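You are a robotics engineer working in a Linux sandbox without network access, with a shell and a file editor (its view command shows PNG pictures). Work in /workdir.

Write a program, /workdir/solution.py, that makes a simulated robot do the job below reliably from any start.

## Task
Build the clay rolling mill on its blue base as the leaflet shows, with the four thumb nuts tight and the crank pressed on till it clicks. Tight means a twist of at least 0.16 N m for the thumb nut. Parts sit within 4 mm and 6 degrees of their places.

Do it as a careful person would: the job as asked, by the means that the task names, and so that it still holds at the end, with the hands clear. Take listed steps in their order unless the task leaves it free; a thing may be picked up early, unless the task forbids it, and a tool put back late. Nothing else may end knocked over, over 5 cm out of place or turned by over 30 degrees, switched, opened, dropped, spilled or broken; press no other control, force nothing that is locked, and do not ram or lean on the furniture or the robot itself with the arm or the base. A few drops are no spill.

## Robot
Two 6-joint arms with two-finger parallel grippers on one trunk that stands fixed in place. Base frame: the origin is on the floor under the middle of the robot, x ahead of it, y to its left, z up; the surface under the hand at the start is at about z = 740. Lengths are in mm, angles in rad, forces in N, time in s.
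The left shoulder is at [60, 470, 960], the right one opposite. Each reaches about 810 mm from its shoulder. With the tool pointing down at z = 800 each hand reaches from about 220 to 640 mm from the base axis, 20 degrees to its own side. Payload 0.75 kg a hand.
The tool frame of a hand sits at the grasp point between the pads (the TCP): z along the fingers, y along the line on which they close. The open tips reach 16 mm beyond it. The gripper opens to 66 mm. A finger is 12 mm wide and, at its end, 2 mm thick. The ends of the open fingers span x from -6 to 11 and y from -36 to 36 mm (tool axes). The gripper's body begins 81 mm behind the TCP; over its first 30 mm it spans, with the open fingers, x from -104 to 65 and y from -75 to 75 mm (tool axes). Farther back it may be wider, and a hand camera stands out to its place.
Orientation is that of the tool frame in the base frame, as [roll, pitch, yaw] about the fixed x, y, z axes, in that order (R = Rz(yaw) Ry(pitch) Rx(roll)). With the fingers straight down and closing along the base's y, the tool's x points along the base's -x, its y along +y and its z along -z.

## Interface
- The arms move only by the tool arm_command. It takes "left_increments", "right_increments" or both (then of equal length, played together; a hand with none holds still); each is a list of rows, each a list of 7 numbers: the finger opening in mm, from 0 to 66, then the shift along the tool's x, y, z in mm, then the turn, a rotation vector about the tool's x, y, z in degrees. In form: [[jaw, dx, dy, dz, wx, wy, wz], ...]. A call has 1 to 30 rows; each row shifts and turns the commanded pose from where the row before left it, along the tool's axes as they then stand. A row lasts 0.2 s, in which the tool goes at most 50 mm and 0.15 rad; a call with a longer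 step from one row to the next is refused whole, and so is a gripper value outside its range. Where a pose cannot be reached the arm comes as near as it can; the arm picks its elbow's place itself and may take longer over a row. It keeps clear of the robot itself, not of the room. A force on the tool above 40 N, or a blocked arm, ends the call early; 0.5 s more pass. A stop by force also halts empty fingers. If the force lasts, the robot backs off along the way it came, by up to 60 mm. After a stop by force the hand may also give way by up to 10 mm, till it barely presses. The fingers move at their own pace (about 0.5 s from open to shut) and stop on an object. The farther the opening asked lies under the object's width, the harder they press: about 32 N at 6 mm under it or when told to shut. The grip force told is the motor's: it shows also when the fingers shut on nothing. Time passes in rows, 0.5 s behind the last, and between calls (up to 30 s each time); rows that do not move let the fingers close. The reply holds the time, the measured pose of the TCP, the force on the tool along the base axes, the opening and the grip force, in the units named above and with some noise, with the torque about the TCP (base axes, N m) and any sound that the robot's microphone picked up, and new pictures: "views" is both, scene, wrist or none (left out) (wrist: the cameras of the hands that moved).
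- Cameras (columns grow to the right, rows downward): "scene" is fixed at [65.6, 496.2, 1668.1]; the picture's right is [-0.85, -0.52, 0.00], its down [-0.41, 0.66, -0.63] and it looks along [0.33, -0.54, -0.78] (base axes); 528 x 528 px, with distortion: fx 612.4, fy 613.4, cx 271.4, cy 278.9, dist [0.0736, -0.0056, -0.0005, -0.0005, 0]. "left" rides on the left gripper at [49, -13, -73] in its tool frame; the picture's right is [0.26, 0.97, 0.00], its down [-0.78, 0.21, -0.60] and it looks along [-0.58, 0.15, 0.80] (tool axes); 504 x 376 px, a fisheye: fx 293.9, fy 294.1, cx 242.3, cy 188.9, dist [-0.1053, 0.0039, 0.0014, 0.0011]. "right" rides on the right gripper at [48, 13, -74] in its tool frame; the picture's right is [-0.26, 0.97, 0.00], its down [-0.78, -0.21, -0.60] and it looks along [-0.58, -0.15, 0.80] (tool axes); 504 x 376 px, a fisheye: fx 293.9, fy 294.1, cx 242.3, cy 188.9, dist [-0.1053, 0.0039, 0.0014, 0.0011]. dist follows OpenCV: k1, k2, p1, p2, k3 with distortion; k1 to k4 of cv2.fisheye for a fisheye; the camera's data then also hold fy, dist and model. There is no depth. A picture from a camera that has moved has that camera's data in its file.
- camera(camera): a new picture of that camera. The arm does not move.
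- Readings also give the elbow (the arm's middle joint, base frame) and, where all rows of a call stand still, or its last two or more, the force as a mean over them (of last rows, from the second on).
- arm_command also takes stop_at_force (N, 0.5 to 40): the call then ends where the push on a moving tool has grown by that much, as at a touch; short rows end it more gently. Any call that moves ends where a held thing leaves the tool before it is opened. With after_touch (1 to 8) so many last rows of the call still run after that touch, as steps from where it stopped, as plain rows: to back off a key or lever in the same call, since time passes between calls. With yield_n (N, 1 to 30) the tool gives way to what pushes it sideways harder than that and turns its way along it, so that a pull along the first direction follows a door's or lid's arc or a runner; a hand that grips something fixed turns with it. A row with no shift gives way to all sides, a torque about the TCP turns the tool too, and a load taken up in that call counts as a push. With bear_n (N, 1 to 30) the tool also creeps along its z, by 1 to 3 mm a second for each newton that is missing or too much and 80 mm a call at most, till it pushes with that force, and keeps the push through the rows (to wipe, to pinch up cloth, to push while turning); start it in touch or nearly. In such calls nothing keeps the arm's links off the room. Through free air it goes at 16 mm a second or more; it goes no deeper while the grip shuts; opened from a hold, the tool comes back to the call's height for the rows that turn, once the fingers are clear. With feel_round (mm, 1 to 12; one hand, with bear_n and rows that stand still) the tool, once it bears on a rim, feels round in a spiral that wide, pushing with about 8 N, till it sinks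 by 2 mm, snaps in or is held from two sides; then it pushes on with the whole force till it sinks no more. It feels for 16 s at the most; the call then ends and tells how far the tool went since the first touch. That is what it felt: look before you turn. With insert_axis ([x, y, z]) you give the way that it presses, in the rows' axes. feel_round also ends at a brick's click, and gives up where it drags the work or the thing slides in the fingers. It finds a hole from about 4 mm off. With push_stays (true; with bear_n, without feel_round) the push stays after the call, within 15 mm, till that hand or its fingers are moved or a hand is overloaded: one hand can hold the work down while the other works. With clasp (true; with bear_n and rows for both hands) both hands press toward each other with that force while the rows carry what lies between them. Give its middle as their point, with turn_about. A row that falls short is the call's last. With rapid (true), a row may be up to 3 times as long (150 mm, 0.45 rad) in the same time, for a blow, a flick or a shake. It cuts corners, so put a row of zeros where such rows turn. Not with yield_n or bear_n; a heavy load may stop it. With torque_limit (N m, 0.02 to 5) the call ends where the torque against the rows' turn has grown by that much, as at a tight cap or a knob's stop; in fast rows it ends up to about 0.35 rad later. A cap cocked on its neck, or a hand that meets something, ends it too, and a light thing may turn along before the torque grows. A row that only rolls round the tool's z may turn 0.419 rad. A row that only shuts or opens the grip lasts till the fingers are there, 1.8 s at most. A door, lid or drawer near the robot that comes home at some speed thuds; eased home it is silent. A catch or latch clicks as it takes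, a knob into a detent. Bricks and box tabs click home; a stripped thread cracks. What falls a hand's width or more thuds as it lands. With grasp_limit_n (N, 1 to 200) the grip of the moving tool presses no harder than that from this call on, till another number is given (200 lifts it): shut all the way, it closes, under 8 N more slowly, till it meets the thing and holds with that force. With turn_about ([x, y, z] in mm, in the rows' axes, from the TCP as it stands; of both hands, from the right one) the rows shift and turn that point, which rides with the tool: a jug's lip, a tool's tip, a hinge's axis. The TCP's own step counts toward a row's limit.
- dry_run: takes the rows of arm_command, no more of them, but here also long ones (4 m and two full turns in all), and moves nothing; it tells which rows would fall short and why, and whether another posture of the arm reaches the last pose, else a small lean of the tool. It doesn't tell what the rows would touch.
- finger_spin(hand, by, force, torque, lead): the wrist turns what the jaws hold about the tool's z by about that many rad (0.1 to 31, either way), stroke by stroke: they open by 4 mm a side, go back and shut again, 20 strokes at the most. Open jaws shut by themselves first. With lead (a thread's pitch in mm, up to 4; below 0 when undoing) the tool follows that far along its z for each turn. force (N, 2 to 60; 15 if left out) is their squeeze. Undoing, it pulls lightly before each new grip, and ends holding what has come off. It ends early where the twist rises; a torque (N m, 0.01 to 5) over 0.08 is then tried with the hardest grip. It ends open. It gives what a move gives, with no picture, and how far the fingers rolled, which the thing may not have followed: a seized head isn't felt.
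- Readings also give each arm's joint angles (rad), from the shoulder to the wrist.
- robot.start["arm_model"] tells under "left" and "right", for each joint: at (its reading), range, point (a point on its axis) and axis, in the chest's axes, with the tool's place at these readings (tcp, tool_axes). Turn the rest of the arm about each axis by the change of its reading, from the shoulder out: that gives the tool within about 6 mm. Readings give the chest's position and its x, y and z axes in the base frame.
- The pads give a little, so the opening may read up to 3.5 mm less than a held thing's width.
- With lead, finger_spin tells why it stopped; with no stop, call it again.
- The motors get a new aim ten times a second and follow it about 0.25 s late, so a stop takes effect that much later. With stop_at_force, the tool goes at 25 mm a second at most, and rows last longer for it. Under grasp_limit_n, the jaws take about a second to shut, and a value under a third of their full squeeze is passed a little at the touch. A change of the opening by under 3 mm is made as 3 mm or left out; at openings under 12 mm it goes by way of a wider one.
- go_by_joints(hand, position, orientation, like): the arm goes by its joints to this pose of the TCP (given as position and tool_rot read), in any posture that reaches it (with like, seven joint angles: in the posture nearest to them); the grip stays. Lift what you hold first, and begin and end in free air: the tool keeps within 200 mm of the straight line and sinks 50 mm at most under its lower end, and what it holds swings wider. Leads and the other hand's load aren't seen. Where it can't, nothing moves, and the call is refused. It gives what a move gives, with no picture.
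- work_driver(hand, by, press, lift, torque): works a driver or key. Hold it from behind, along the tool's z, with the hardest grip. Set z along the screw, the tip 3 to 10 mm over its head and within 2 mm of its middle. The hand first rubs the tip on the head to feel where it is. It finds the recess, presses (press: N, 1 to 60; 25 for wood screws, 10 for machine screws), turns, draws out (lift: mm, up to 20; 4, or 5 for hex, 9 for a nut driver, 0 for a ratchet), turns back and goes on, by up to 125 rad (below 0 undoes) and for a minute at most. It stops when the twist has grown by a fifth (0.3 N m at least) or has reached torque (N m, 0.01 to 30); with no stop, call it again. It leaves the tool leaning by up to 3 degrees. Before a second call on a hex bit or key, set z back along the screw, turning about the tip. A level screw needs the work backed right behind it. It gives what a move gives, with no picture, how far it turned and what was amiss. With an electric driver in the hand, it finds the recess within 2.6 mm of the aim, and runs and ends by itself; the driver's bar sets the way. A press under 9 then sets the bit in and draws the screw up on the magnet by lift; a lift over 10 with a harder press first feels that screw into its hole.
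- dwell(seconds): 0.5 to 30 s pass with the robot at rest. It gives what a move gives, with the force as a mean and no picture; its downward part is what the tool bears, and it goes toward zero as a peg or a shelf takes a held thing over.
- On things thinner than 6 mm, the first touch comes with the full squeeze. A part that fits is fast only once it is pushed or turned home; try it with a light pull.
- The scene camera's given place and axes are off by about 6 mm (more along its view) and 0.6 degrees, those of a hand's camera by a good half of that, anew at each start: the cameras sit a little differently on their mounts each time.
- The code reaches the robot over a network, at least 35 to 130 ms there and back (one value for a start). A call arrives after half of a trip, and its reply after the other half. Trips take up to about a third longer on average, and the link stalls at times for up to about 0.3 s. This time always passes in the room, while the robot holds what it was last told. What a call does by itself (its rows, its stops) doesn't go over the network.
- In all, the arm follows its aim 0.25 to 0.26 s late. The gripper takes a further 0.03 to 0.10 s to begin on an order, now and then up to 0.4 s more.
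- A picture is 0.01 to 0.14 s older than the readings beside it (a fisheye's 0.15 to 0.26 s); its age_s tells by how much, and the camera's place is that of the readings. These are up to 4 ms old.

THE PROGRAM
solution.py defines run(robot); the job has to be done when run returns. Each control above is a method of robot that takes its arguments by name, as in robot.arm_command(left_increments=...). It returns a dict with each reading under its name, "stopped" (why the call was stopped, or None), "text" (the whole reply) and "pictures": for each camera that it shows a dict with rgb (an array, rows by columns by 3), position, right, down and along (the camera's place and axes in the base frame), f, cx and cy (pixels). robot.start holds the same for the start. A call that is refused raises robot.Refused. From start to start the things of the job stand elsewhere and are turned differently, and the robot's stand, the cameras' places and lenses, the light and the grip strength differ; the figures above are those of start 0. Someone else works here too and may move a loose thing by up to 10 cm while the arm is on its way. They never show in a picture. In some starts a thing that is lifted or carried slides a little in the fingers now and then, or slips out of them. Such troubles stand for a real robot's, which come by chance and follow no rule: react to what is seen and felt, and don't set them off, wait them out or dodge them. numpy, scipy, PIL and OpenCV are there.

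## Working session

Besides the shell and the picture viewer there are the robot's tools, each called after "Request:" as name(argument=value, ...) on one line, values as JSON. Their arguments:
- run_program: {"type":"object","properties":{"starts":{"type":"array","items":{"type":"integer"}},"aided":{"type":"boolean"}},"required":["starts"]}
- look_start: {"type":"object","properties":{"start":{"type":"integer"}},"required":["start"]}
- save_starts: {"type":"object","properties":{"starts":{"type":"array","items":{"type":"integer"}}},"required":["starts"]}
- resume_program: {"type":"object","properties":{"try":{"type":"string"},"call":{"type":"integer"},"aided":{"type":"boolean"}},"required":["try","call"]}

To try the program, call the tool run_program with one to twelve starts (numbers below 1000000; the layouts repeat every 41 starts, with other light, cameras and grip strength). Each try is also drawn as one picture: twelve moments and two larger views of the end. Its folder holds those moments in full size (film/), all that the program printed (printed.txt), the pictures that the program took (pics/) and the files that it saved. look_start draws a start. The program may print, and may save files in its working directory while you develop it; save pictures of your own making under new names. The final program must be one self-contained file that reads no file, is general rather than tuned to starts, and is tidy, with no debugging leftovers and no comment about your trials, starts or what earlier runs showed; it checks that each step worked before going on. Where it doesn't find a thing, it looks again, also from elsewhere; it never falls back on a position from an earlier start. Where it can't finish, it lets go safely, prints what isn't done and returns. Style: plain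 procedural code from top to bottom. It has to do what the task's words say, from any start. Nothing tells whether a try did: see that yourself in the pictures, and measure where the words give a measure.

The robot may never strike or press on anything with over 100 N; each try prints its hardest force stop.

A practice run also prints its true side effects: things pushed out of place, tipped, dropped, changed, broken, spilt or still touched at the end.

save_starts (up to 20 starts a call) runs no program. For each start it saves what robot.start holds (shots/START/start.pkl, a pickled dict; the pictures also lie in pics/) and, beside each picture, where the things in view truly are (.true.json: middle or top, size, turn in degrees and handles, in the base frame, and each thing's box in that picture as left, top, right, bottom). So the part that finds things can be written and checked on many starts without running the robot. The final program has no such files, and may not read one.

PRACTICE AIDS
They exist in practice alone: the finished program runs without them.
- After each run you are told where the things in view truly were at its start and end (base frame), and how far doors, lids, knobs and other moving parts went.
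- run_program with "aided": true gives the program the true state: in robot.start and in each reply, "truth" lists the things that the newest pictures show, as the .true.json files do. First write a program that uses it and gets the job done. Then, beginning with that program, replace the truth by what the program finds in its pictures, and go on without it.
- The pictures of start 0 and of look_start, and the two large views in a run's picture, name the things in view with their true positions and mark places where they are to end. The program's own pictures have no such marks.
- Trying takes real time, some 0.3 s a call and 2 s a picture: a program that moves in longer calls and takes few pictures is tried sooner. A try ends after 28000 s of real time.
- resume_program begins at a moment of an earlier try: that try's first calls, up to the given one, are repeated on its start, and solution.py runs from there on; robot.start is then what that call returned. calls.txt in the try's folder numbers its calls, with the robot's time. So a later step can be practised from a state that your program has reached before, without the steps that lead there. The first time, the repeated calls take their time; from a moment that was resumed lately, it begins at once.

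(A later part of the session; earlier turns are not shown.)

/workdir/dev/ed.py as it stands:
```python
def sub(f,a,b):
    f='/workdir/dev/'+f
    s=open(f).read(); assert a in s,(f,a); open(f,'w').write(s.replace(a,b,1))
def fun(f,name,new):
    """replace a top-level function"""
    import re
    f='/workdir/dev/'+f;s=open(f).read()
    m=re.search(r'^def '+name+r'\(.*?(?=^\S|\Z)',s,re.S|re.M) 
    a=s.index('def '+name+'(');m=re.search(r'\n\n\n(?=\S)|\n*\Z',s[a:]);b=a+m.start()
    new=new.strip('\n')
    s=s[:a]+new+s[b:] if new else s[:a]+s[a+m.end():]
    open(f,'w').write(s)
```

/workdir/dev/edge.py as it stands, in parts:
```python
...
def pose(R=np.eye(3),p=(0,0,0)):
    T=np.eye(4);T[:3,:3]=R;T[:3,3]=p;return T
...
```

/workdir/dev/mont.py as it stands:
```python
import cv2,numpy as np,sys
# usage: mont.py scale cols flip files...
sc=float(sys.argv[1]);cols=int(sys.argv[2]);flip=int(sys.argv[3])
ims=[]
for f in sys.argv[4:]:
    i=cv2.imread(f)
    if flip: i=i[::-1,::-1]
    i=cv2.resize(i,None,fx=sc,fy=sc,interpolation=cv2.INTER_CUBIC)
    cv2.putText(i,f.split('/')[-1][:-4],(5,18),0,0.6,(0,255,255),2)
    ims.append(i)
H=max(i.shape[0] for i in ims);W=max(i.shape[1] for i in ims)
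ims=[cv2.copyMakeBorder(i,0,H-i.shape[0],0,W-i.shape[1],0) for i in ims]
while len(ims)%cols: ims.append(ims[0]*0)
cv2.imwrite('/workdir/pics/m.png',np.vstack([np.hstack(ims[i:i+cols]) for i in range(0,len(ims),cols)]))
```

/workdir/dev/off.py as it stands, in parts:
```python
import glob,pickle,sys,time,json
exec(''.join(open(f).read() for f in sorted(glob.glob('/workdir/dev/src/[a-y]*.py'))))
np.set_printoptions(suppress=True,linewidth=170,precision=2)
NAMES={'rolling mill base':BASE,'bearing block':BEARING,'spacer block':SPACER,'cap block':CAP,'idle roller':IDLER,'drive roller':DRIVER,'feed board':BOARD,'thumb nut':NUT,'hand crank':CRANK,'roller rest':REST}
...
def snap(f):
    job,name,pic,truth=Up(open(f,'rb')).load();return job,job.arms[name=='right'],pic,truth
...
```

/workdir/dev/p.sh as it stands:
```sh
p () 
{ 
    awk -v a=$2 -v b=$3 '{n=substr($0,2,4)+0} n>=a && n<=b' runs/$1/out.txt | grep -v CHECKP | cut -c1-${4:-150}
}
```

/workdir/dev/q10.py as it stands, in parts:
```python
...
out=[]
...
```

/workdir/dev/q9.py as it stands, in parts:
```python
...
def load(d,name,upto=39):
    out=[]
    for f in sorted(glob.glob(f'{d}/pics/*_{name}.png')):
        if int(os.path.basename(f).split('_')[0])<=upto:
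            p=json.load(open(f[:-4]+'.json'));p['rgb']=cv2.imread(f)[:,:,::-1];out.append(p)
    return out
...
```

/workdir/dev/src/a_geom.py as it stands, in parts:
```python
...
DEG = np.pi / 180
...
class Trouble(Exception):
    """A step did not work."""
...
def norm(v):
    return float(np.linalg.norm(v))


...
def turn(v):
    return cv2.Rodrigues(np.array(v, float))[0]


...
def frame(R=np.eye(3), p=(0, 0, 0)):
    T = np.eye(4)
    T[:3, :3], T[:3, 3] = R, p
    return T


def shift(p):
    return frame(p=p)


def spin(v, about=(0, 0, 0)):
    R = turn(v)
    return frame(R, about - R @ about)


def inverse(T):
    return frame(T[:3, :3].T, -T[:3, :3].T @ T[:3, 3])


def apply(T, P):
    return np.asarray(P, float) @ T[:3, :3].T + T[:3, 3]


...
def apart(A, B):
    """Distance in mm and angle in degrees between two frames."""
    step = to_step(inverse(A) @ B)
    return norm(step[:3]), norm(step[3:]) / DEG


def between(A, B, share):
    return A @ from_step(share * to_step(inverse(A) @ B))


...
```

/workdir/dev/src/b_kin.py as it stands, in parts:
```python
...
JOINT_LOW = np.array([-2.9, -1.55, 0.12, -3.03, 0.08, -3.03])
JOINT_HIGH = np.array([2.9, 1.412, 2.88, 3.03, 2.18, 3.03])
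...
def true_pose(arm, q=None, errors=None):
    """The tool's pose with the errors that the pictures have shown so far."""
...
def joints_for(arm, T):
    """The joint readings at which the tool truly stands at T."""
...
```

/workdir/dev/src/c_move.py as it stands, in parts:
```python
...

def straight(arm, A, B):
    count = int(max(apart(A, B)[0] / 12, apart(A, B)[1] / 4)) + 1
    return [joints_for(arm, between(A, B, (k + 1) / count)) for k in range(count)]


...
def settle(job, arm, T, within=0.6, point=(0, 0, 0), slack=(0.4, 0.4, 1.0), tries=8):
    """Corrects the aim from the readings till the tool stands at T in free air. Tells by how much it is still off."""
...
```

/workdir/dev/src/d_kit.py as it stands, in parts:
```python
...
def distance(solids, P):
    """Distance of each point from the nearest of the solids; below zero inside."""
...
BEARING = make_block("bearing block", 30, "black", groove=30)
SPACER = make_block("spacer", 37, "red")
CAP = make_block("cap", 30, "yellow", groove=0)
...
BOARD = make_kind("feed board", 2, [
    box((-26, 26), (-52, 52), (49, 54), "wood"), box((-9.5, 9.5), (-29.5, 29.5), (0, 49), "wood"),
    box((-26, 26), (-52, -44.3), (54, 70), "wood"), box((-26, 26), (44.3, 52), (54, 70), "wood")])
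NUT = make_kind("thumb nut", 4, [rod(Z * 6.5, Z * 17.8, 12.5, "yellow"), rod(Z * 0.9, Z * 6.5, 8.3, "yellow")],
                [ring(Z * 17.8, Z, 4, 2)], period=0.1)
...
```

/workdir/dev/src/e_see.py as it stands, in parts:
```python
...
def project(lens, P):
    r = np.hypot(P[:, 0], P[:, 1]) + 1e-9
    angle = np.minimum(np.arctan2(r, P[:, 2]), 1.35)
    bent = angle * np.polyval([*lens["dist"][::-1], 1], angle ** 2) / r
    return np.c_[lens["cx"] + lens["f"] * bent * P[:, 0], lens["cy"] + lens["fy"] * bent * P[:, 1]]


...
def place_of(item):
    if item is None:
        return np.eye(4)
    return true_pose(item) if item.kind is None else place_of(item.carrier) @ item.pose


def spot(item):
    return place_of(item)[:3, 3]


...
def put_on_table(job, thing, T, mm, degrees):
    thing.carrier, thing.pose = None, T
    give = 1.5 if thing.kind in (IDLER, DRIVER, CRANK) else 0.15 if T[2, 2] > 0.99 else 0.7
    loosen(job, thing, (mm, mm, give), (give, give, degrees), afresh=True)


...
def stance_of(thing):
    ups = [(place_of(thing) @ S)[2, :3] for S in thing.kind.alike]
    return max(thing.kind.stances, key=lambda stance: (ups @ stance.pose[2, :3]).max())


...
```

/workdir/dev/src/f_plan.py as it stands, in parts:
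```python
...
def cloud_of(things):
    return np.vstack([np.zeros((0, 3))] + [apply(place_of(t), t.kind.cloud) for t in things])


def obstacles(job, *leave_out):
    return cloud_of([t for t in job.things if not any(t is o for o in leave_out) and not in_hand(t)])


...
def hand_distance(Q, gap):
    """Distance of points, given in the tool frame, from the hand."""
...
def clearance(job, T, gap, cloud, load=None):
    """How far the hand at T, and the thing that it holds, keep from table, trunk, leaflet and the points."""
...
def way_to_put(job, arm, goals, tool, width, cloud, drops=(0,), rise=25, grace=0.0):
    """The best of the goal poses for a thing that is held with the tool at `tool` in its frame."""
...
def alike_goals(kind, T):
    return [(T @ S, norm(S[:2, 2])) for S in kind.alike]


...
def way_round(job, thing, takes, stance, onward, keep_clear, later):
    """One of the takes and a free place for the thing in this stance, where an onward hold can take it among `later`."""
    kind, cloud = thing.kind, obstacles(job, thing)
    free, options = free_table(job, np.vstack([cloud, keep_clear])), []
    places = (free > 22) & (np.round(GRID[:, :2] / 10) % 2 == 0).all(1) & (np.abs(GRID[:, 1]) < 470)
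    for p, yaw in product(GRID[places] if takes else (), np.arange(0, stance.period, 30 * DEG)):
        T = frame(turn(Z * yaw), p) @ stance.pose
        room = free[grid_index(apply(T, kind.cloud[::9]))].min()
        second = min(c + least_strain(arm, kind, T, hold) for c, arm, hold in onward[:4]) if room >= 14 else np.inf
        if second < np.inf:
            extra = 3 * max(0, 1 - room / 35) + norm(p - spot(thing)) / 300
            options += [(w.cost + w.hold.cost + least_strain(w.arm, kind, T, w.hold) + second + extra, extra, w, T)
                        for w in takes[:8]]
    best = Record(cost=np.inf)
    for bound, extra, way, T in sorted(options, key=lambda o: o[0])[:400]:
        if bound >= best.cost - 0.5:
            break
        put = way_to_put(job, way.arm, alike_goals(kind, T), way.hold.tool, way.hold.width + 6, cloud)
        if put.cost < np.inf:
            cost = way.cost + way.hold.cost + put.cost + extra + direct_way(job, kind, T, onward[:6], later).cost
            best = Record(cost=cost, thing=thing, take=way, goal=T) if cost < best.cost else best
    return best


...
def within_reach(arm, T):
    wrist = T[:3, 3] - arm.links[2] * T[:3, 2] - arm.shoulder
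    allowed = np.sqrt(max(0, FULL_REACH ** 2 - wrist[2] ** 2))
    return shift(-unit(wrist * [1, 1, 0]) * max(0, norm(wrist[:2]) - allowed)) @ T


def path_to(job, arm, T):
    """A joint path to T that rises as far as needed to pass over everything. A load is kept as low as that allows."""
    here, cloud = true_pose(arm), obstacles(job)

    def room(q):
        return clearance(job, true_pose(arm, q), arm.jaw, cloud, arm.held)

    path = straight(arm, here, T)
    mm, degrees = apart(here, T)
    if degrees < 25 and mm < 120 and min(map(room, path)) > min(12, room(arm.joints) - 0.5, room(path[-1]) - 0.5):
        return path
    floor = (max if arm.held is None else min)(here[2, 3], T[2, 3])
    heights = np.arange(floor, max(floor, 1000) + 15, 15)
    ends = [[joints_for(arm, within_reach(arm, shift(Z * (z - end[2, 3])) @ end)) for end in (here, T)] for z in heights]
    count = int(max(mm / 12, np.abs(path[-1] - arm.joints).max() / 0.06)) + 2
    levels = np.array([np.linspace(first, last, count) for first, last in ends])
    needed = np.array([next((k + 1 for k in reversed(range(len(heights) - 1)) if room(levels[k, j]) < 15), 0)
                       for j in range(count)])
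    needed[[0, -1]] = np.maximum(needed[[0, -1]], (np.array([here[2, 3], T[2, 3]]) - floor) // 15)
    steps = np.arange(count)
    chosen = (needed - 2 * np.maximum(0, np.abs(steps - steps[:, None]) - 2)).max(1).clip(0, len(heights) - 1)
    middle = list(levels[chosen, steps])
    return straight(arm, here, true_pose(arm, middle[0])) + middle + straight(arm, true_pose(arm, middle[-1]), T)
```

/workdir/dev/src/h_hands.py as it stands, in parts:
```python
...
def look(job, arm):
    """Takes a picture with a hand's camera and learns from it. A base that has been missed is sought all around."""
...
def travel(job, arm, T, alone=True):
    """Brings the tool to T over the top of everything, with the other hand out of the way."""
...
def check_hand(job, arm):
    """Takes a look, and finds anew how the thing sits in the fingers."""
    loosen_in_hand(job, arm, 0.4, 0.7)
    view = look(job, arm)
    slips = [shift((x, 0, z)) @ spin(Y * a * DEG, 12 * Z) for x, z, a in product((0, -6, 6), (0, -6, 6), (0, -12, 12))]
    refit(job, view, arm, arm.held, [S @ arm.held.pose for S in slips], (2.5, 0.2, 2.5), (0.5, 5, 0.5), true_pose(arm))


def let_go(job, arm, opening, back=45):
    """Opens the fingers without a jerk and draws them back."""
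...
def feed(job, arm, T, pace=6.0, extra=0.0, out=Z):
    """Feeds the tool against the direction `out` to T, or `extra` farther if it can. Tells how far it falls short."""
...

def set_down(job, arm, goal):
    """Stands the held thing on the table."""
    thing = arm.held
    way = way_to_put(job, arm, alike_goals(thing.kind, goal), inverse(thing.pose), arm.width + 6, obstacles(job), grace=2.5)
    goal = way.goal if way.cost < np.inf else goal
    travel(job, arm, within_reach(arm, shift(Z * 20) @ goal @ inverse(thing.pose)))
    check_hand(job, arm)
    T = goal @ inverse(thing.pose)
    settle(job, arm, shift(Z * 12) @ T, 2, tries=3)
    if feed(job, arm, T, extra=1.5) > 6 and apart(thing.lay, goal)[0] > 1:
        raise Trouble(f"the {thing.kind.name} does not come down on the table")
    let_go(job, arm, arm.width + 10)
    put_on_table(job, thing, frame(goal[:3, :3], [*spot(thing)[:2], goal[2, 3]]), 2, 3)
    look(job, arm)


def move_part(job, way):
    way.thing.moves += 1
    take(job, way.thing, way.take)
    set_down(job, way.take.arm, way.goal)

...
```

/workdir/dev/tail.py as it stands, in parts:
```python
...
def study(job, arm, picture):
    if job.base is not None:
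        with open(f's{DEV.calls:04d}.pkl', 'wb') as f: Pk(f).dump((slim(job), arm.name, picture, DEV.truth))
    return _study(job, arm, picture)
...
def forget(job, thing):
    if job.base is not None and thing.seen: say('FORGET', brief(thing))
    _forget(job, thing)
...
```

```bash
cd /workdir && python3 - <<'E'
import sys;sys.path.insert(0,'dev')
from off import *
for run,a,b,h in (('038_start5',715,720,'right'),('038_start13',343,346,'left')):
    for n,name,kw,r in pickle.load(open(f'runs/{run}/trace.pkl','rb')):
        if a<=n<=b: print(n,r['rows'],r[h+'_position'],np.array(r[h+'_joint angles']),r[h+'_contact_force'],[l[:260] for l in r['text'].split('\n') if 'reach' in l or 'stopped' in l])
    job,arm,pic,tr=snap(f'runs/{run}/s{a:04d}.pkl');print(arm.joints)
E
python3 dev/mont.py 0.55 3 0 runs/038_start13/v0343.jpg runs/038_start13/v0161.jpg runs/038_start13/v0355.jpg
```

```text
715 {'right_increments': 1} [367.5, -395.0, 783.7] [-0.17  0.46  0.    2.22  0.93  0.92  0.64] [5.4, -0.4, -11.5] []
716 {'right_increments': 30} [368.0, -408.8, 944.4] [ 0.72 -0.17  0.    2.49 -1.23  0.97  2.11] [2.6, -0.8, -10.0] []
717 {'right_increments': 30} [377.5, -347.9, 788.8] [ 0.84  0.56  0.    2.55 -2.05  1.06  2.23] [-1.8, -4.8, 8.1] []
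718 {'right_increments': 7} [377.3, -347.1, 784.6] [ 0.84  0.57  0.    2.54 -2.05  1.06  3.05] [-3.3, -4.0, -1.1] ['right hand out of reach, approached as far as the arm can: row 7 (row 7: joint 6 at its end (1 is at the shoulder); short by 2.0 mm and 0.14 rad)']
719 {'right_increments': 2} [377.3, -348.8, 784.7] [ 0.84  0.57  0.    2.54 -2.04  1.06  3.06] [-1.9, -5.4, 3.0] ['right hand out of reach, approached as far as the arm can: row 1 (row 1: joint 6 at its end (1 is at the shoulder); short by 6.0 mm and 0.087 rad)']
720 {'right_increments': 2} [377.6, -348.3, 785.0] [ 0.84  0.57  0.    2.54 -2.03  1.06  3.06] [-3.7, -3.5, -0.8] ['right hand out of reach, approached as far as the arm can: row 1 (row 1: joint 6 at its end (1 is at the shoulder); short by 2.0 mm and 0.07 rad)']
[-0.17  0.65  2.02  0.93  0.91  0.64]
343 {'left_increments': 1} [383.0, 262.6, 783.2] [0.4  0.44 0.   2.03 0.54 0.7  1.32] [5.6, -3.1, -9.7] []
344 {'left_increments': 22} [362.5, 256.4, 883.4] [0.12 0.91 0.   1.79 1.32 2.01 0.5 ] [6.4, -1.1, -0.4] ['stopped in row 19 (left hand): the force on the tool passed its limit at 40 N (the readings are from after the stop); the commanded pose is now the measured one']
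345 {'left_increments': 7} [363.8, 256.2, 883.7] [0.13 0.92 0.   1.76 1.31 2.02 0.54] [2.2, 1.5, 9.4] ['stopped in row 4 (left hand): the force on the tool passed its limit at 56 N (the readings are from after the stop); the commanded pose is now the measured one']
346 {'left_increments': 7} [365.0, 255.4, 884.0] [0.13 0.92 0.   1.75 1.31 2.02 0.56] [6.1, 0.1, 0.8] ['stopped in row 4 (left hand): the force on the tool passed its limit at 46 N (the readings are from after the stop); the commanded pose is now the measured one']
[-0.4   0.64  1.83 -0.54  0.7  -1.32]
```

View /workdir/pics/m.png

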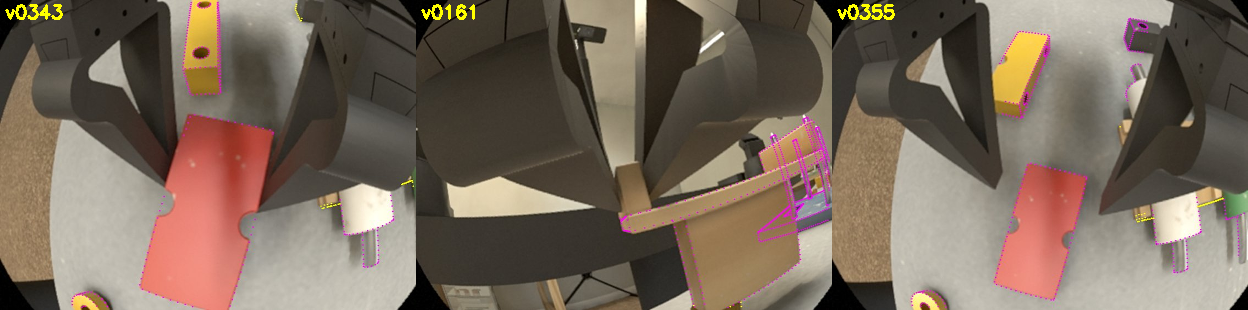

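```bash
cd /workdir && python3 - <<'E'
import sys;sys.path.insert(0,'dev')
from off import *
job,arm,pic,tr=snap('runs/038_start13/s0343.pkl')
T=pickle.load(open('runs/038_start13/trace.pkl','rb'))
for n,name,kw,r in T:
    if 344<=n<=346 or n in(374,402,429): print(n,r['text'][:0],r['left_position'],r['left_tool_rot'],r['left_elbow'],r['left_joint angles'])
thing=arm.held
for yaw in range(0,360,30):
    goal=frame(turn(Z*yaw*DEG),(340,260,740))@SPACER.stances[1].pose
    way = way_to_put(job, arm, alike_goals(thing.kind, goal), inverse(thing.pose), arm.width + 6, obstacles(job), grace=2.5)
    if way.cost<9: print(yaw,way.cost,joints_for(arm,way.goal@inverse(thing.pose)))
E
grep -n "stopped in row" runs/038_start13/out.txt | cut -c1-140
```

```text
344  [362.5, 256.4, 883.4] [0.174, -1.277, 0.859] [331.1, 436.9, 1096.9] [0.122, 0.909, 0.0, 1.787, 1.323, 2.007, 0.501]
345  [363.8, 256.2, 883.7] [0.255, -1.272, 0.747] [332.0, 434.8, 1095.0] [0.126, 0.916, 0.0, 1.763, 1.311, 2.021, 0.543]
346  [365.0, 255.4, 884.0] [0.3, -1.267, 0.695] [333.0, 435.0, 1094.0] [0.127, 0.92, 0.0, 1.752, 1.312, 2.025, 0.565]
374  [365.7, 262.6, 886.8] [0.251, -1.232, 0.687] [336.1, 435.0, 1087.1] [0.127, 0.944, 0.0, 1.709, 1.29, 2.087, 0.581]
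402  [365.4, 260.6, 886.6] [0.217, -1.234, 0.747] [335.0, 435.0, 1088.9] [0.127, 0.939, 0.0, 1.728, 1.304, 2.073, 0.56]
429  [367.5, 264.7, 887.2] [0.197, -1.225, 0.775] [336.0, 438.0, 1088.0] [0.117, 0.942, 0.0, 1.726, 1.307, 2.084, 0.555]
120 2.239151020441678 [-0.22  1.08  1.42 -0.71  1.72  2.67]
180 2.455325352667734 [-0.07  0.84  2.19 -1.61  1.23  2.98]
330 0.651258943046247 [-1.1   1.05  1.47  0.9   1.6  -2.68]
59:[ 130]     !! arm_command stopped: stopped in row 1 (right hand): the held thing left the tool; the commanded pose is now the | 
197:[ 308] !! arm_command stopped: stopped in row 7 (right hand): the held thing left the tool; the commanded pose is now the | 
228:[ 344]     !! arm_command stopped: stopped in row 19 (left hand): the force on the tool passed its limit at 40 N (the reading | stops so
229:[ 345]     !! arm_command stopped: stopped in row 4 (left hand): the force on the tool passed its limit at 56 N (the readings | stops so
230:[ 346]     !! arm_command stopped: stopped in row 4 (left hand): the force on the tool passed its limit at 46 N (the readings | stops so
251:[ 372]     !! arm_command stopped: stopped in row 20 (left hand): the force on the tool passed its limit at 45 N (the reading | stops so
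252:[ 373]     !! arm_command stopped: stopped in row 3 (left hand): the force on the tool passed its limit at 55 N (the readings | stops so
253:[ 374]     !! arm_command stopped: stopped in row 3 (left hand): the force on the tool passed its limit at 46 N (the readings | stops so
272:[ 400]     !! arm_command stopped: stopped in row 19 (left hand): the force on the tool passed its limit at 40 N (the reading | stops so
273:[ 401]     !! arm_command stopped: stopped in row 3 (left hand): the force on the tool passed its limit at 59 N (the readings | stops so
274:[ 402]     !! arm_command stopped: stopped in row 3 (left hand): the force on the tool passed its limit at 46 N (the readings | stops so
293:[ 427]     !! arm_command stopped: stopped in row 21 (left hand): the force on the tool passed its limit at 47 N (the reading | stops so
294:[ 428]     !! arm_command stopped: stopped in row 3 (left hand): the force on the tool passed its limit at 47 N (the readings | stops so
295:[ 429]     !! arm_command stopped: stopped in row 3 (left hand): the force on the tool passed its limit at 46 N (the readings | stops so
314:[ 448]     !! arm_command stopped: stopped in row 10 (left hand): the held thing left the tool; the commanded pose is now the | stops so
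```

View /workdir/runs/038_start13/film.png

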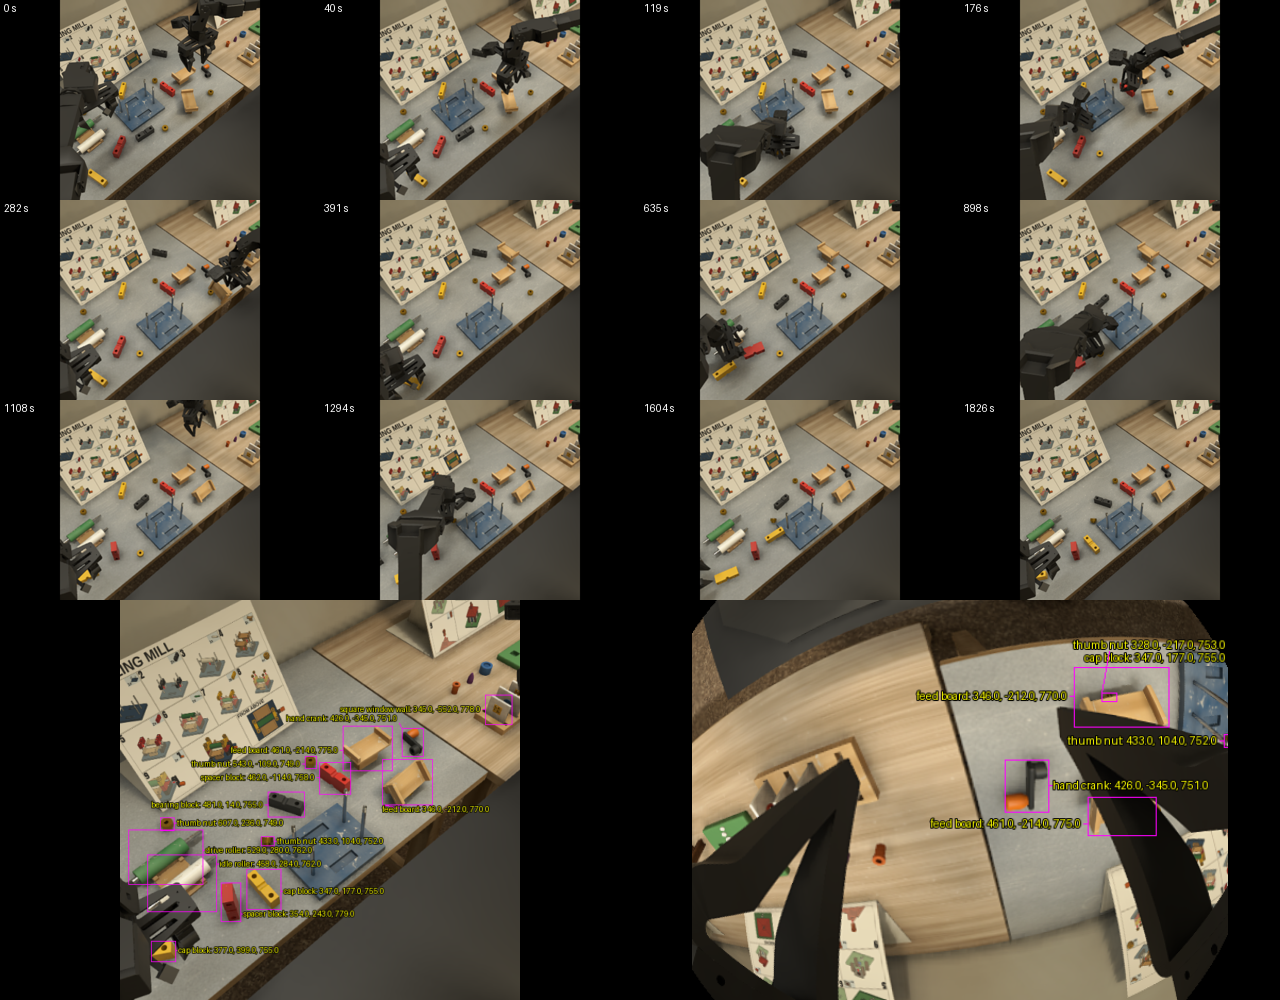

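```bash
cd /workdir && cat > /tmp/p1.py <<'E'
import sys;sys.path.insert(0,'dev')
from off import *
job,arm,pic,tr=snap('runs/038_start13/s0343.pkl')
thing=arm.held
for yaw in (120,180,330):
    goal=frame(turn(Z*yaw*DEG),(340,260,740))@SPACER.stances[1].pose
    way = way_to_put(job, arm, alike_goals(thing.kind, goal), inverse(thing.pose), arm.width + 6, obstacles(job), grace=2.5)
    T=within_reach(arm, shift(Z * 20) @ way.goal @ inverse(thing.pose))
    P=path_to(job,arm,T);print(yaw,len(P))
    for q in P[::len(P)//9]+P[-1:]: U=true_pose(arm,q);print('  ',q,U[:3,3].round(),round(U[2,2],2),round(clearance(job,U,0,obstacles(job),thing)))
E
python3 /tmp/p1.py
```

```text
120 70
   [-0.4   0.64  1.83 -0.54  0.7  -1.32] [386. 267. 785.] -0.94 25
   [-0.38  0.68  1.79 -0.55  0.79 -0.96] [380. 267. 779.] -0.93 19
   [-0.37  0.69  1.75 -0.55  0.92 -0.57] [372. 267. 788.] -0.9 26
   [-0.35  0.74  1.71 -0.57  1.03 -0.15] [365. 267. 785.] -0.86 21
   [-0.33  0.79  1.66 -0.59  1.13  0.27] [358. 267. 783.] -0.81 18
   [-0.31  0.8   1.62 -0.6   1.26  0.67] [352. 269. 798.] -0.75 28
   [-0.29  0.85  1.58 -0.62  1.37  1.09] [346. 270. 800.] -0.68 18
   [-0.27  0.86  1.55 -0.64  1.49  1.49] [342. 272. 817.] -0.6 25
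   [-0.26  0.91  1.51 -0.67  1.59  1.91] [340. 274. 821.] -0.51 20
   [-0.24  0.96  1.47 -0.69  1.69  2.34] [338. 277. 826.] -0.41 23
   [-0.22  1.02  1.44 -0.71  1.75  2.65] [338. 280. 819.] -0.34 14
180 74
   [-0.4   0.64  1.83 -0.54  0.7  -1.32] [386. 267. 785.] -0.94 25
   [-0.37  0.62  1.86 -0.62  0.78 -0.93] [367. 270. 790.] -0.91 29
   [-0.33  0.65  1.91 -0.74  0.84 -0.44] [347. 272. 783.] -0.86 19
   [-0.29  0.63  1.95 -0.85  0.92  0.01] [331. 270. 795.] -0.8 29
   [-0.26  0.65  1.99 -0.97  0.97  0.5 ] [319. 268. 795.] -0.72 28
   [-0.22  0.68  2.03 -1.1   1.02  0.99] [311. 265. 798.] -0.64 20
   [-0.18  0.65  2.08 -1.2   1.08  1.43] [309. 262. 816.] -0.56 28
   [-0.15  0.67  2.13 -1.33  1.13  1.92] [310. 262. 821.] -0.48 22
   [-0.11  0.7   2.18 -1.45  1.18  2.4 ] [314. 264. 826.] -0.41 23
   [-0.07  0.72  2.22 -1.57  1.22  2.89] [322. 269. 830.] -0.34 29
   [-0.07  0.76  2.21 -1.59  1.22  2.92] [322. 269. 819.] -0.34 20
330 31
   [-0.4   0.62  1.83 -0.52  0.71 -1.34] [386. 267. 792.] -0.94 30
   [-0.43  0.62  1.81 -0.45  0.77 -1.41] [376. 265. 794.] -0.95 30
   [-0.52  0.6   1.76 -0.24  0.95 -1.62] [351. 265. 807.] -0.97 30
   [-0.6   0.62  1.72 -0.06  1.08 -1.78] [336. 272. 810.] -0.96 29
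   [-0.69  0.64  1.68  0.12  1.22 -1.93] [330. 281. 819.] -0.92 29
   [-0.78  0.7   1.64  0.29  1.31 -2.07] [329. 286. 819.] -0.85 21
   [-0.87  0.75  1.61  0.46  1.41 -2.21] [334. 286. 824.] -0.74 22
   [-0.96  0.81  1.57  0.62  1.51 -2.35] [342. 277. 834.] -0.61 30
   [-1.04  0.86  1.54  0.79  1.61 -2.49] [349. 260. 849.] -0.46 26
   [-1.1   0.92  1.51  0.9   1.66 -2.6 ] [352. 243. 850.] -0.34 10
   [-1.1   1.    1.49  0.9   1.62 -2.65] [352. 243. 819.] -0.34 7
   [-1.1   1.    1.49  0.9   1.62 -2.65] [352. 243. 819.] -0.34 7
```

```bash
cd /workdir && python3 - <<'E'
import sys;sys.path.insert(0,'dev')
from off import *
T=pickle.load(open('runs/038_start13/trace.pkl','rb'))
for n,name,kw,r in T:
    if 160<=n<=168: print(n,r['right_position'],r['right_tool_rot'],r['right_elbow'],r['right_joint angles'],r['right_contact_force'],r['right_torque'],[l[:200] for l in r['text'].split('\n') if 'reach' in l])
job,arm,pic,tr=snap('runs/038_start13/s0161.pkl')
U=true_pose(arm);print(U,arm.joints)
for t in job.things:
    if t is not arm.held:
        d=hand_distance(apply(inverse(shift(-10*Z)@U),cloud_of([t])),7).min()
        if d<60: print(t.kind.name,spot(t),d)
print(place_of(arm.held),apply(place_of(arm.held),BOARD.cloud)[:,2].min())
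print([(t['name'],t['centre'],t['tilt']) for t in tr])
import os
mx=[]
for f in glob.glob('runs/03[56]*/trace.pkl'):
    q=np.array([[r['left_joint angles'][5],r['right_joint angles'][5]] for n,name,kw,r in pickle.load(open(f,'rb')) if 'left_joint angles' in r]);mx.append(q.max())
print(np.sort(mx))
E
```

```text
160 [322.9, -296.2, 823.9] [2.986, 1.225, -0.578] [312.1, -413.0, 1123.9] [0.223, 0.808, 0.0, 1.655, 0.609, 1.787, -2.695] [-12.6, -1.7, 5.7] [0.04, 0.34, 0.06] []
161 [323.1, -296.1, 823.6] [2.988, 1.225, -0.576] [312.1, -413.0, 1123.9] [0.223, 0.808, 0.0, 1.653, 0.609, 1.787, -2.695] [-11.4, -2.7, 5.4] [0.02, 0.36, 0.04] []
162 [324.8, -295.8, 822.8] [2.967, 1.225, -0.598] [313.0, -412.8, 1121.9] [0.222, 0.815, 0.0, 1.644, 0.609, 1.792, -2.688] [-15.6, -2.6, 10.7] [-0.06, -0.12, 0.01] []
163 [325.7, -296.7, 822.7] [2.962, 1.229, -0.613] [313.1, -414.2, 1121.9] [0.216, 0.817, 0.0, 1.644, 0.613, 1.792, -2.684] [-6.9, -2.3, 12.1] [0.11, 0.24, 0.16] []
164 [326.2, -297.5, 822.0] [2.957, 1.23, -0.622] [313.9, -414.8, 1121.1] [0.213, 0.819, 0.0, 1.644, 0.614, 1.792, -2.684] [-2.5, -1.3, 13.8] [0.14, -0.18, -0.02] []
165 [327.7, -299.0, 820.2] [3.032, 1.241, -0.537] [316.1, -415.0, 1118.1] [0.209, 0.831, 0.0, 1.632, 0.611, 1.801, -2.714] [-8.4, -10.1, 30.2] [0.38, 0.71, 0.08] []
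166 [327.7, -298.6, 819.5] [2.997, 1.239, -0.574] [316.1, -415.0, 1118.1] [0.209, 0.833, 0.0, 1.63, 0.613, 1.799, -2.704] [-4.5, -11.3, 33.0] [0.42, 0.49, 0.15] []
167 [327.5, -297.9, 819.3] [2.972, 1.239, -0.6] [316.1, -415.0, 1118.1] [0.211, 0.834, 0.0, 1.63, 0.613, 1.799, -2.695] [1.8, -11.9, 36.4] [0.52, 0.48, 0.13] []
168 [253.3, -257.7, 808.7] [-3.098, -0.038, -1.754] [128.8, -387.9, 1247.2] [0.873, 0.161, 0.0, 2.328, -0.094, 0.667, -0.442] [2.7, 2.3, 6.1] [-0.23, 0.27, -0.06] []
[[   0.29   -0.49   -0.82  334.55]
 [  -0.14   -0.87    0.47 -291.6 ]
 [  -0.95   -0.02   -0.32  828.77]
 [   0.      0.      0.      1.  ]] [ 0.22  1.    1.46  0.61  1.79 -2.7 ]
feed board [ 465.67 -211.65  740.16] 10.64778877206722
crank [ 410.53 -313.99  751.17] 17.155533554033717
thumb nut [ 324.51 -250.52  740.  ] 55.357264777479585
[[  -0.87   -0.5     0.    338.91]
 [   0.5    -0.87   -0.03 -236.86]
 [   0.01   -0.02    1.    759.53]
 [   0.      0.      0.      1.  ]] 758.7694046883352
[('bearing block', [497.0, 413.0, 755.0], 0), ('bearing block', [674.0, -251.0, 755.0], 0), ('spacer block', [368.0, 217.0, 758.0], 0), ('spacer block', [462.0, -114.0, 758.0], 0), ('cap block', [322.0, 344.0, 755.0], 0), ('cap block', [592.0, 43.0, 755.0], 0), ('idle roller', [458.0, 284.0, 762.0], 90), ('drive roller', [529.0, 280.0, 762.0], 90), ('feed board', [335.0, -239.0, 794.0], 1), ('feed board', [461.0, -214.0, 775.0], 0), ('thumb nut', [543.0, -109.0, 749.0], 0), ('thumb nut', [296.0, 176.0, 749.0], 0), ('thumb nut', [607.0, 236.0, 749.0], 0), ('thumb nut', [321.0, -253.0, 749.0], 0), ('hand crank', [426.0, -345.0, 751.0], 90), ('square window wall', [345.0, -552.0, 778.0], 0)]
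[1.69 1.69 1.69 1.69 1.7  1.7  1.7  1.7  1.7  1.7  1.7  1.7  1.72 1.74 1.74 1.74 1.76 1.77 1.8  2.19]
```

```bash
cd /workdir && cat > /tmp/e3.py <<'E'
import sys; sys.path.insert(0,'/workdir/dev')
from ed import *
A,C,D,E_,F,G,H,I=('src/'+n+'.py' for n in('a_geom','c_move','d_kit','e_see','f_plan','g_order','h_hands','i_task'))
fun(C,'straight','''
def joints_along(arm, poses):
    """Joint readings for these poses. A wrist joint that would pass its end stays there."""
    return list(np.clip(np.unwrap([joints_for(arm, T) for T in poses], axis=0), JOINT_LOW, JOINT_HIGH))


def straight(arm, A, B):
    count = int(max(apart(A, B)[0] / 12, apart(A, B)[1] / 4)) + 1
    return joints_along(arm, [between(A, B, k / count) for k in range(count + 1)])[1:]
''')
fun(F,'path_to','''
def path_to(job, arm, T):
    """A joint path to T that rises as far as needed to pass over everything. A load is kept as low as that allows."""
    def room(q):
        return clearance(job, true_pose(arm, q), arm.jaw, cloud, arm.held)

    def above(end):
        return joints_along(arm, [end] + [within_reach(arm, shift(Z * (z - end[2, 3])) @ end) for z in heights])[1:]

    here, cloud, last = true_pose(arm), obstacles(job), joints_for(arm, T)
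    mm, swing = apart(here, T)[0], np.abs(last - arm.joints).max()
    if swing < 0.5 and mm < 120 and min(map(room, straight(arm, here, T))) > min(12, room(arm.joints) - 0.5, room(last) - 0.5):
        return straight(arm, here, T)
    floor = (max if arm.held is None else min)(here[2, 3], T[2, 3])
    heights, count = np.arange(floor, max(floor, 1000) + 15, 15), int(max(mm / 12, swing / 0.06)) + 2
    levels = np.linspace(above(here), above(T), count, axis=1)
    needed = np.array([next((k + 1 for k in reversed(range(len(heights) - 1)) if room(levels[k, j]) < 15), 0)
                       for j in range(count)])
    needed[[0, -1]] = np.maximum(needed[[0, -1]], (np.array([here[2, 3], T[2, 3]]) - floor) // 15)
    steps = np.arange(count)
    chosen = (needed - 2 * np.maximum(0, np.abs(steps - steps[:, None]) - 2)).max(1).clip(0, len(heights) - 1)
    middle = list(levels[chosen, steps])
    return straight(arm, here, true_pose(arm, middle[0])) + middle + straight(arm, true_pose(arm, middle[-1]), T)
''')
sub(F,'take=way, goal=T) if cost','take=way, goal=put.goal) if cost')
fun(H,'set_down','''
def set_down(job, arm, goal):
    """Stands the held thing on the table. Any place but the one it came from has to be still free."""
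    thing, anew = arm.held, goal is not arm.held.lay
    goals = [(T, extra + abs(a) / 4) for a in (0, 12, -12)
             for T, extra in alike_goals(thing.kind, spin(Z * a * DEG, goal[:3, 3]) @ goal)]
    way = way_to_put(job, arm, goals, inverse(thing.pose), arm.width + 6, obstacles(job), grace=2.5)
    goal = way.goal if way.cost < np.inf else goal
    travel(job, arm, within_reach(arm, shift(Z * 20) @ goal @ inverse(thing.pose)))
    check_hand(job, arm)
    if anew and distance(thing.kind.solids, apply(inverse(goal), obstacles(job))).min() < 2:
        raise Trouble(f"there is no room for the {thing.kind.name}")
    T = goal @ inverse(thing.pose)
    settle(job, arm, shift(Z * 12) @ T, 2, tries=3)
    if feed(job, arm, T, extra=1.5) > 6 and anew:
        raise Trouble(f"the {thing.kind.name} does not come down on the table")
    let_go(job, arm, arm.width + 10)
    put_on_table(job, thing, frame(goal[:3, :3], [*spot(thing)[:2], goal[2, 3]]), 2, 3)
    look(job, arm)
''')
E
python3 /tmp/e3.py; cat > dev/s1.py <<'E'
from off import *
from multiprocessing import Pool
def label(k,t):
    a=t['tilt'];z=t['centre'][2]
    if k is NUT: return {0:0,90:1,53:2,180:3}.get(min((0,90,53,180),key=lambda v:abs(v-a)) if min(abs(v-a) for v in(0,90,53,180))<4 and z<755 else -1,-1)
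    if k is BOARD: return 0 if a<3 and abs(z-775)<2 else 1 if abs(a-71)<3 and z<762 else 2 if abs(a-65)<3 else 3 if a>177 else -1
    if k in(CAP,BEARING,SPACER): return 0 if (a<3 or a>177) and z<760 else 2 if abs(a-90)<3 and z<752 else 1 if abs(a-90)<3 and abs(z-779)<2 else -1
    return -1
def one(f):
    job,arm,pic,tr=snap(f);out=[]
    if arm.held is not None: return out
    cam=true_pose(arm)@arm.mount
    for t in tr:
        k=NAMES.get(t['name'])
        if k not in(NUT,BOARD,CAP,BEARING,SPACER) or label(k,t)<0: continue
        c=np.array(t['centre']);P=apply(inverse(cam),c[None]);uv=project(pic,P)[0]
        if P[0,2]<30 or norm(P)>RANGE or not(60<uv[0]<440 and 50<uv[1]<330): continue
        job,arm,pic,tr=snap(f)
        for o in job.things:
            for a,v in dict(strayed=False,doubtful=False,shown=0.,votes=1.).items(): vars(o).setdefault(a,v)
        for o in list(job.things):
            if o.kind is k and norm(apply(place_of(o),k.middle)-c)<40: forget(job,o)
        log=[]
        def spy(job,view,arm_,kind,T):
            r=_try(job,view,arm_,kind,T)
            if r and kind is k and norm(apply(r.pose,k.middle)-c)<45:
                s=max(range(len(k.stances)),key=lambda i:max((r.pose@S)[2,:3]@k.stances[i].pose[2,:3] for S in k.alike));log.append((s,round(r.merit,2),round(r.result.support,2),round(r.result.agreement,2),round(r.result.surprise,1)))
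            return r
        globals_['try_guess']=spy;study(job,arm,pic);globals_['try_guess']=_try
        got=[o for o in job.things if o.kind is k and norm(apply(place_of(o),k.middle)-c)<45]
        s=[i for i,s in enumerate(k.stances) if s is stance_of(got[0])][0] if got else -1
        if k in(CAP,BEARING) and s==3: s=0
        out.append((f,k.name,label(k,t),s,round(norm(P)),log,got[0].votes if got else 0))
    return out
import off;globals_=vars(off);_try=try_guess
RANGE=int(sys.argv[1])
if __name__=='__main__':
    fs=[f for r in sys.argv[2:] for f in sorted(glob.glob(f'/workdir/runs/{r}/s[0-9]*.pkl'))]
    with Pool(2) as p: R=[x for o in p.map(one,fs,4) for x in o]
    pickle.dump(R,open('/tmp/s1.pkl','wb'))
    from collections import Counter
    C=Counter((r[1],r[2],r[3]) for r in R)
    for k in sorted({r[:2] for r in C}): print(k,{g:n for (a,b,g),n in sorted(C.items()) if (a,b)==k})
    for r in [r for r in R if r[3] not in(-1,r[2])][:25]: print(r[0][14:],*r[1:6])
E
export OMP_NUM_THREADS=1; cd dev; time python3 s1.py 230 038_start5 038_start13
```

```text
('bearing block', 0) {-1: 26, 0: 16}
('bearing block', 1) {-1: 4, 1: 2}
('bearing block', 2) {-1: 6, 2: 3}
('cap', 0) {-1: 7, 0: 45}
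('cap', 1) {-1: 4, 1: 8}
('cap', 2) {-1: 1, 2: 29}
('feed board', 0) {-1: 22, 0: 11}
('feed board', 1) {-1: 2, 1: 10}
('feed board', 2) {-1: 1, 2: 2}
('spacer', 0) {-1: 12, 0: 17}
('spacer', 1) {-1: 5, 1: 3}
('spacer', 2) {-1: 3, 2: 19}
('thumb nut', 0) {-1: 59, 0: 65, 3: 2}
('thumb nut', 1) {-1: 12, 1: 20, 2: 1}
('thumb nut', 2) {-1: 1, 0: 1, 1: 1, 2: 5}
('thumb nut', 3) {3: 5}
038_start5/s0140.pkl thumb nut 0 3 179 [(3, np.float64(3.18), np.float64(0.82), np.float64(0.65), np.float64(0.6))]
038_start5/s0706.pkl thumb nut 1 2 141 [(0, np.float64(2.97), np.float64(0.72), np.float64(0.65), np.float64(2.4)), (1, np.float64(3.03), np.float64(0.73), np.float64(0.62), np.float64(1.9)), (2, np.float64(3.06), np.float64(0.79), np.float64(0.66), np.float64(1.8))]
038_start13/s0179.pkl thumb nut 0 3 167 [(1, np.float64(3.12), np.float64(0.78), np.float64(0.59), np.float64(1.6)), (3, np.float64(3.26), np.float64(0.82), np.float64(0.62), np.float64(1.1))]
038_start13/s0868.pkl thumb nut 2 1 182 [(1, np.float64(3.36), np.float64(0.81), np.float64(0.72), np.float64(1.1))]
038_start13/s0870.pkl thumb nut 2 0 191 [(0, np.float64(3.38), np.float64(0.9), np.float64(0.65), np.float64(0.5)), (1, np.float64(3.29), np.float64(0.8), np.float64(0.67), np.float64(0.6))]
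real	2m37.950s
user	5m7.220s
sys	0m0.566s
```

```bash
cd /workdir && . dev/p.sh; p 038_start5 592 622 130; python3 dev/mont.py 0.55 3 0 runs/038_start5/v0404.jpg runs/038_start5/v0406.jpg runs/038_start5/v0613.jpg runs/038_start13/v0615.jpg runs/038_start13/v0502.jpg runs/038_start13/v0743.jpg
```

```text
[ 592] DROP thumb nut [ 369.2 -132.2  796.6] [-0.2  0.5  0.9]
[ 592] FORGET thumb nut#338@[ 369. -132.  797.]up[-0.2  0.5  0.9]v0.0
[ 593] grip r 66 gap 66.1 force 0.0
[ 596] look r gap66.1 bas120:0.9/1.0/s1.9
[ 596] examine thumb nut#635@[ 361. -177.  758.]up[ 0. -0. -1.]v0.0
[ 597]   FORGET thumb nut#635@[ 361. -177.  758.]up[ 0. -0. -1.]v0.0
[ 598]   look r gap66.1 bas120:1.0/1.0/s1.3 cap134:1.0/1.0/s1.9 bea318:1.0/1.0/s0.8 cra199:1.0/1.0/s1.9 thu140:1.0/1.0/s0.8 thu640
[ 600]   look r gap66.1 cap134:0.9/1.0/s1.0 bea318:1.0/0.9/s1.5 thu640:1.0/0.9/s0.9
[ 602]   look r gap66.1 bas120:0.9/0.6/s1.2 cap134:1.0/0.9/s1.5 bea318:1.0/1.0/s0.7 thu640:0.9/1.0/s0.8
[ 604] look r gap66.1 bas120:1.0/1.0/s1.7
[ 606] look r gap66.1 bas120:0.8/1.0/s2.7
[ 608] look r gap66.1 bas120:0.9/1.0/s1.6
[ 611] look l gap65.5 bas120:0.9/1.0/s1.6
[ 611] examine thumb nut#651@[489. 326. 752.]up[-1.  0.  0.]v0.0
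[ 612]   FORGET thumb nut#651@[489. 326. 752.]up[-1.  0.  0.]v0.0
[ 613]   look l gap65.5 spa648:1.0/0.8/s4.4 bea149:1.0/0.9/s0.9 cap301:1.0/1.0/s2.2
[ 615]   look l gap65.5 bea149:1.0/0.9/s0.9 thu138:1.0/1.0/s1.0 thu652:0.9/0.8/s1.4
[ 617]     FORGET spacer#648@[429. 333. 740.]up[-0.  0.  1.]v0.0
[ 617]   look l gap65.5 thu652:0.9/0.6/s1.8
[ 617] STATE thumb nut#652@[488. 330. 752.]up[-1.  0.  0.]v0.0 (11, [477.0, 331.0, 749.0], -111.0, 0)
[ 617] STATE thumb nut#640@[ 361. -177.  758.]up[ 0. -0. -1.]v0.0 (7, [354.0, -179.0, 749.0], 45.0, 180)
[ 617] move_part move(thumb nut#652@[488. 330. 752.]up[-1.  0.  0.]v0.0 c3.0 to [540. 340. 740.])
[ 617]   take thumb nut#652@[488. 330. 752.]up[-1.  0.  0.]v0.0 way(left c1.3 lean-40 at[-4.6 -0.  20.5] jaw39)
[ 620]     look l gap38.5 bas120:1.0/0.8/s1.7 cap301:1.0/1.0/s1.0 thu138:0.9/1.0/s1.4 thu652:0.8/0.6/s0.9
[ 621]     !! arm_command stopped: stopped in row 5 (left hand): the force on the tool passed its limit at 40 N (the readings | st
[ 622]       FORGET thumb nut#652@[488. 330. 752.]up[-1.  0.  0.]v0.0
[ 622]     look l gap38.7 bas120:1.0/0.9/s2.6 idl147:0.9/0.9/s1.1 bea149:1.0/1.0/s1.7 cap301:1.0/1.0/s1.2
[ 622]     TROUBLE the thumb nut is not where it was[ WARN:0@0.018] global loadsave.cpp:275 findDecoder imread_('runs/038_start13/v0615.jpg'): can't open/read file: check file path/integrity
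Traceback (most recent call last):
  File "/workdir/dev/mont.py", line 8, in <module>
    i=cv2.resize(i,None,fx=sc,fy=sc,interpolation=cv2.INTER_CUBIC)
cv2.error: OpenCV(4.12.0) /io/opencv/modules/imgproc/src/resize.cpp:4208: error: (-215:Assertion failed) !ssize.empty() in function 'resize'
```

View /workdir/pics/m.png

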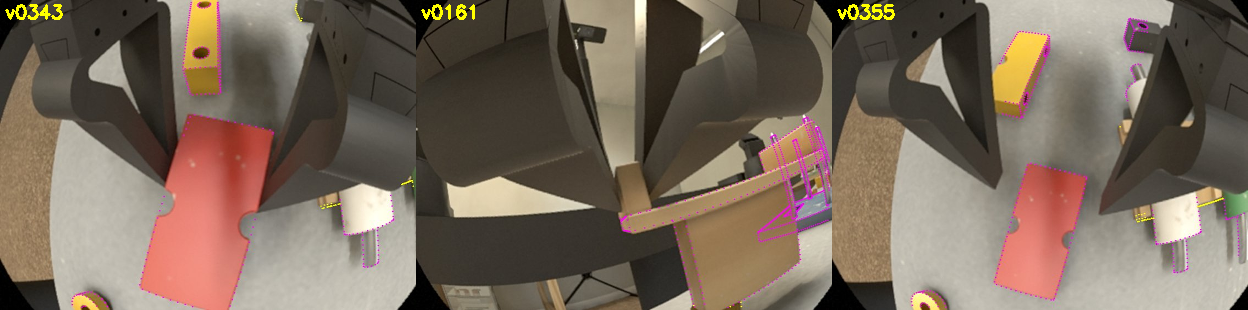

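```bash
cd /workdir && ls runs/038_start13/v06[12]* runs/038_start13/v050* | xargs -n1 basename | tr '\n' ' '; python3 dev/mont.py 0.55 3 0 runs/038_start5/v0404.jpg runs/038_start5/v0406.jpg runs/038_start5/v0613.jpg $(ls runs/038_start13/v061* | tail -2 | head -1) $(ls runs/038_start13/v050* | head -1) runs/038_start13/v0743.jpg
```

```text
v0502.jpg v0504.jpg v0506.jpg v0508.jpg v0610.jpg v0617.jpg v0620.jpg v0622.jpg v0625.jpg v0627.jpg v0629.jpg 
```

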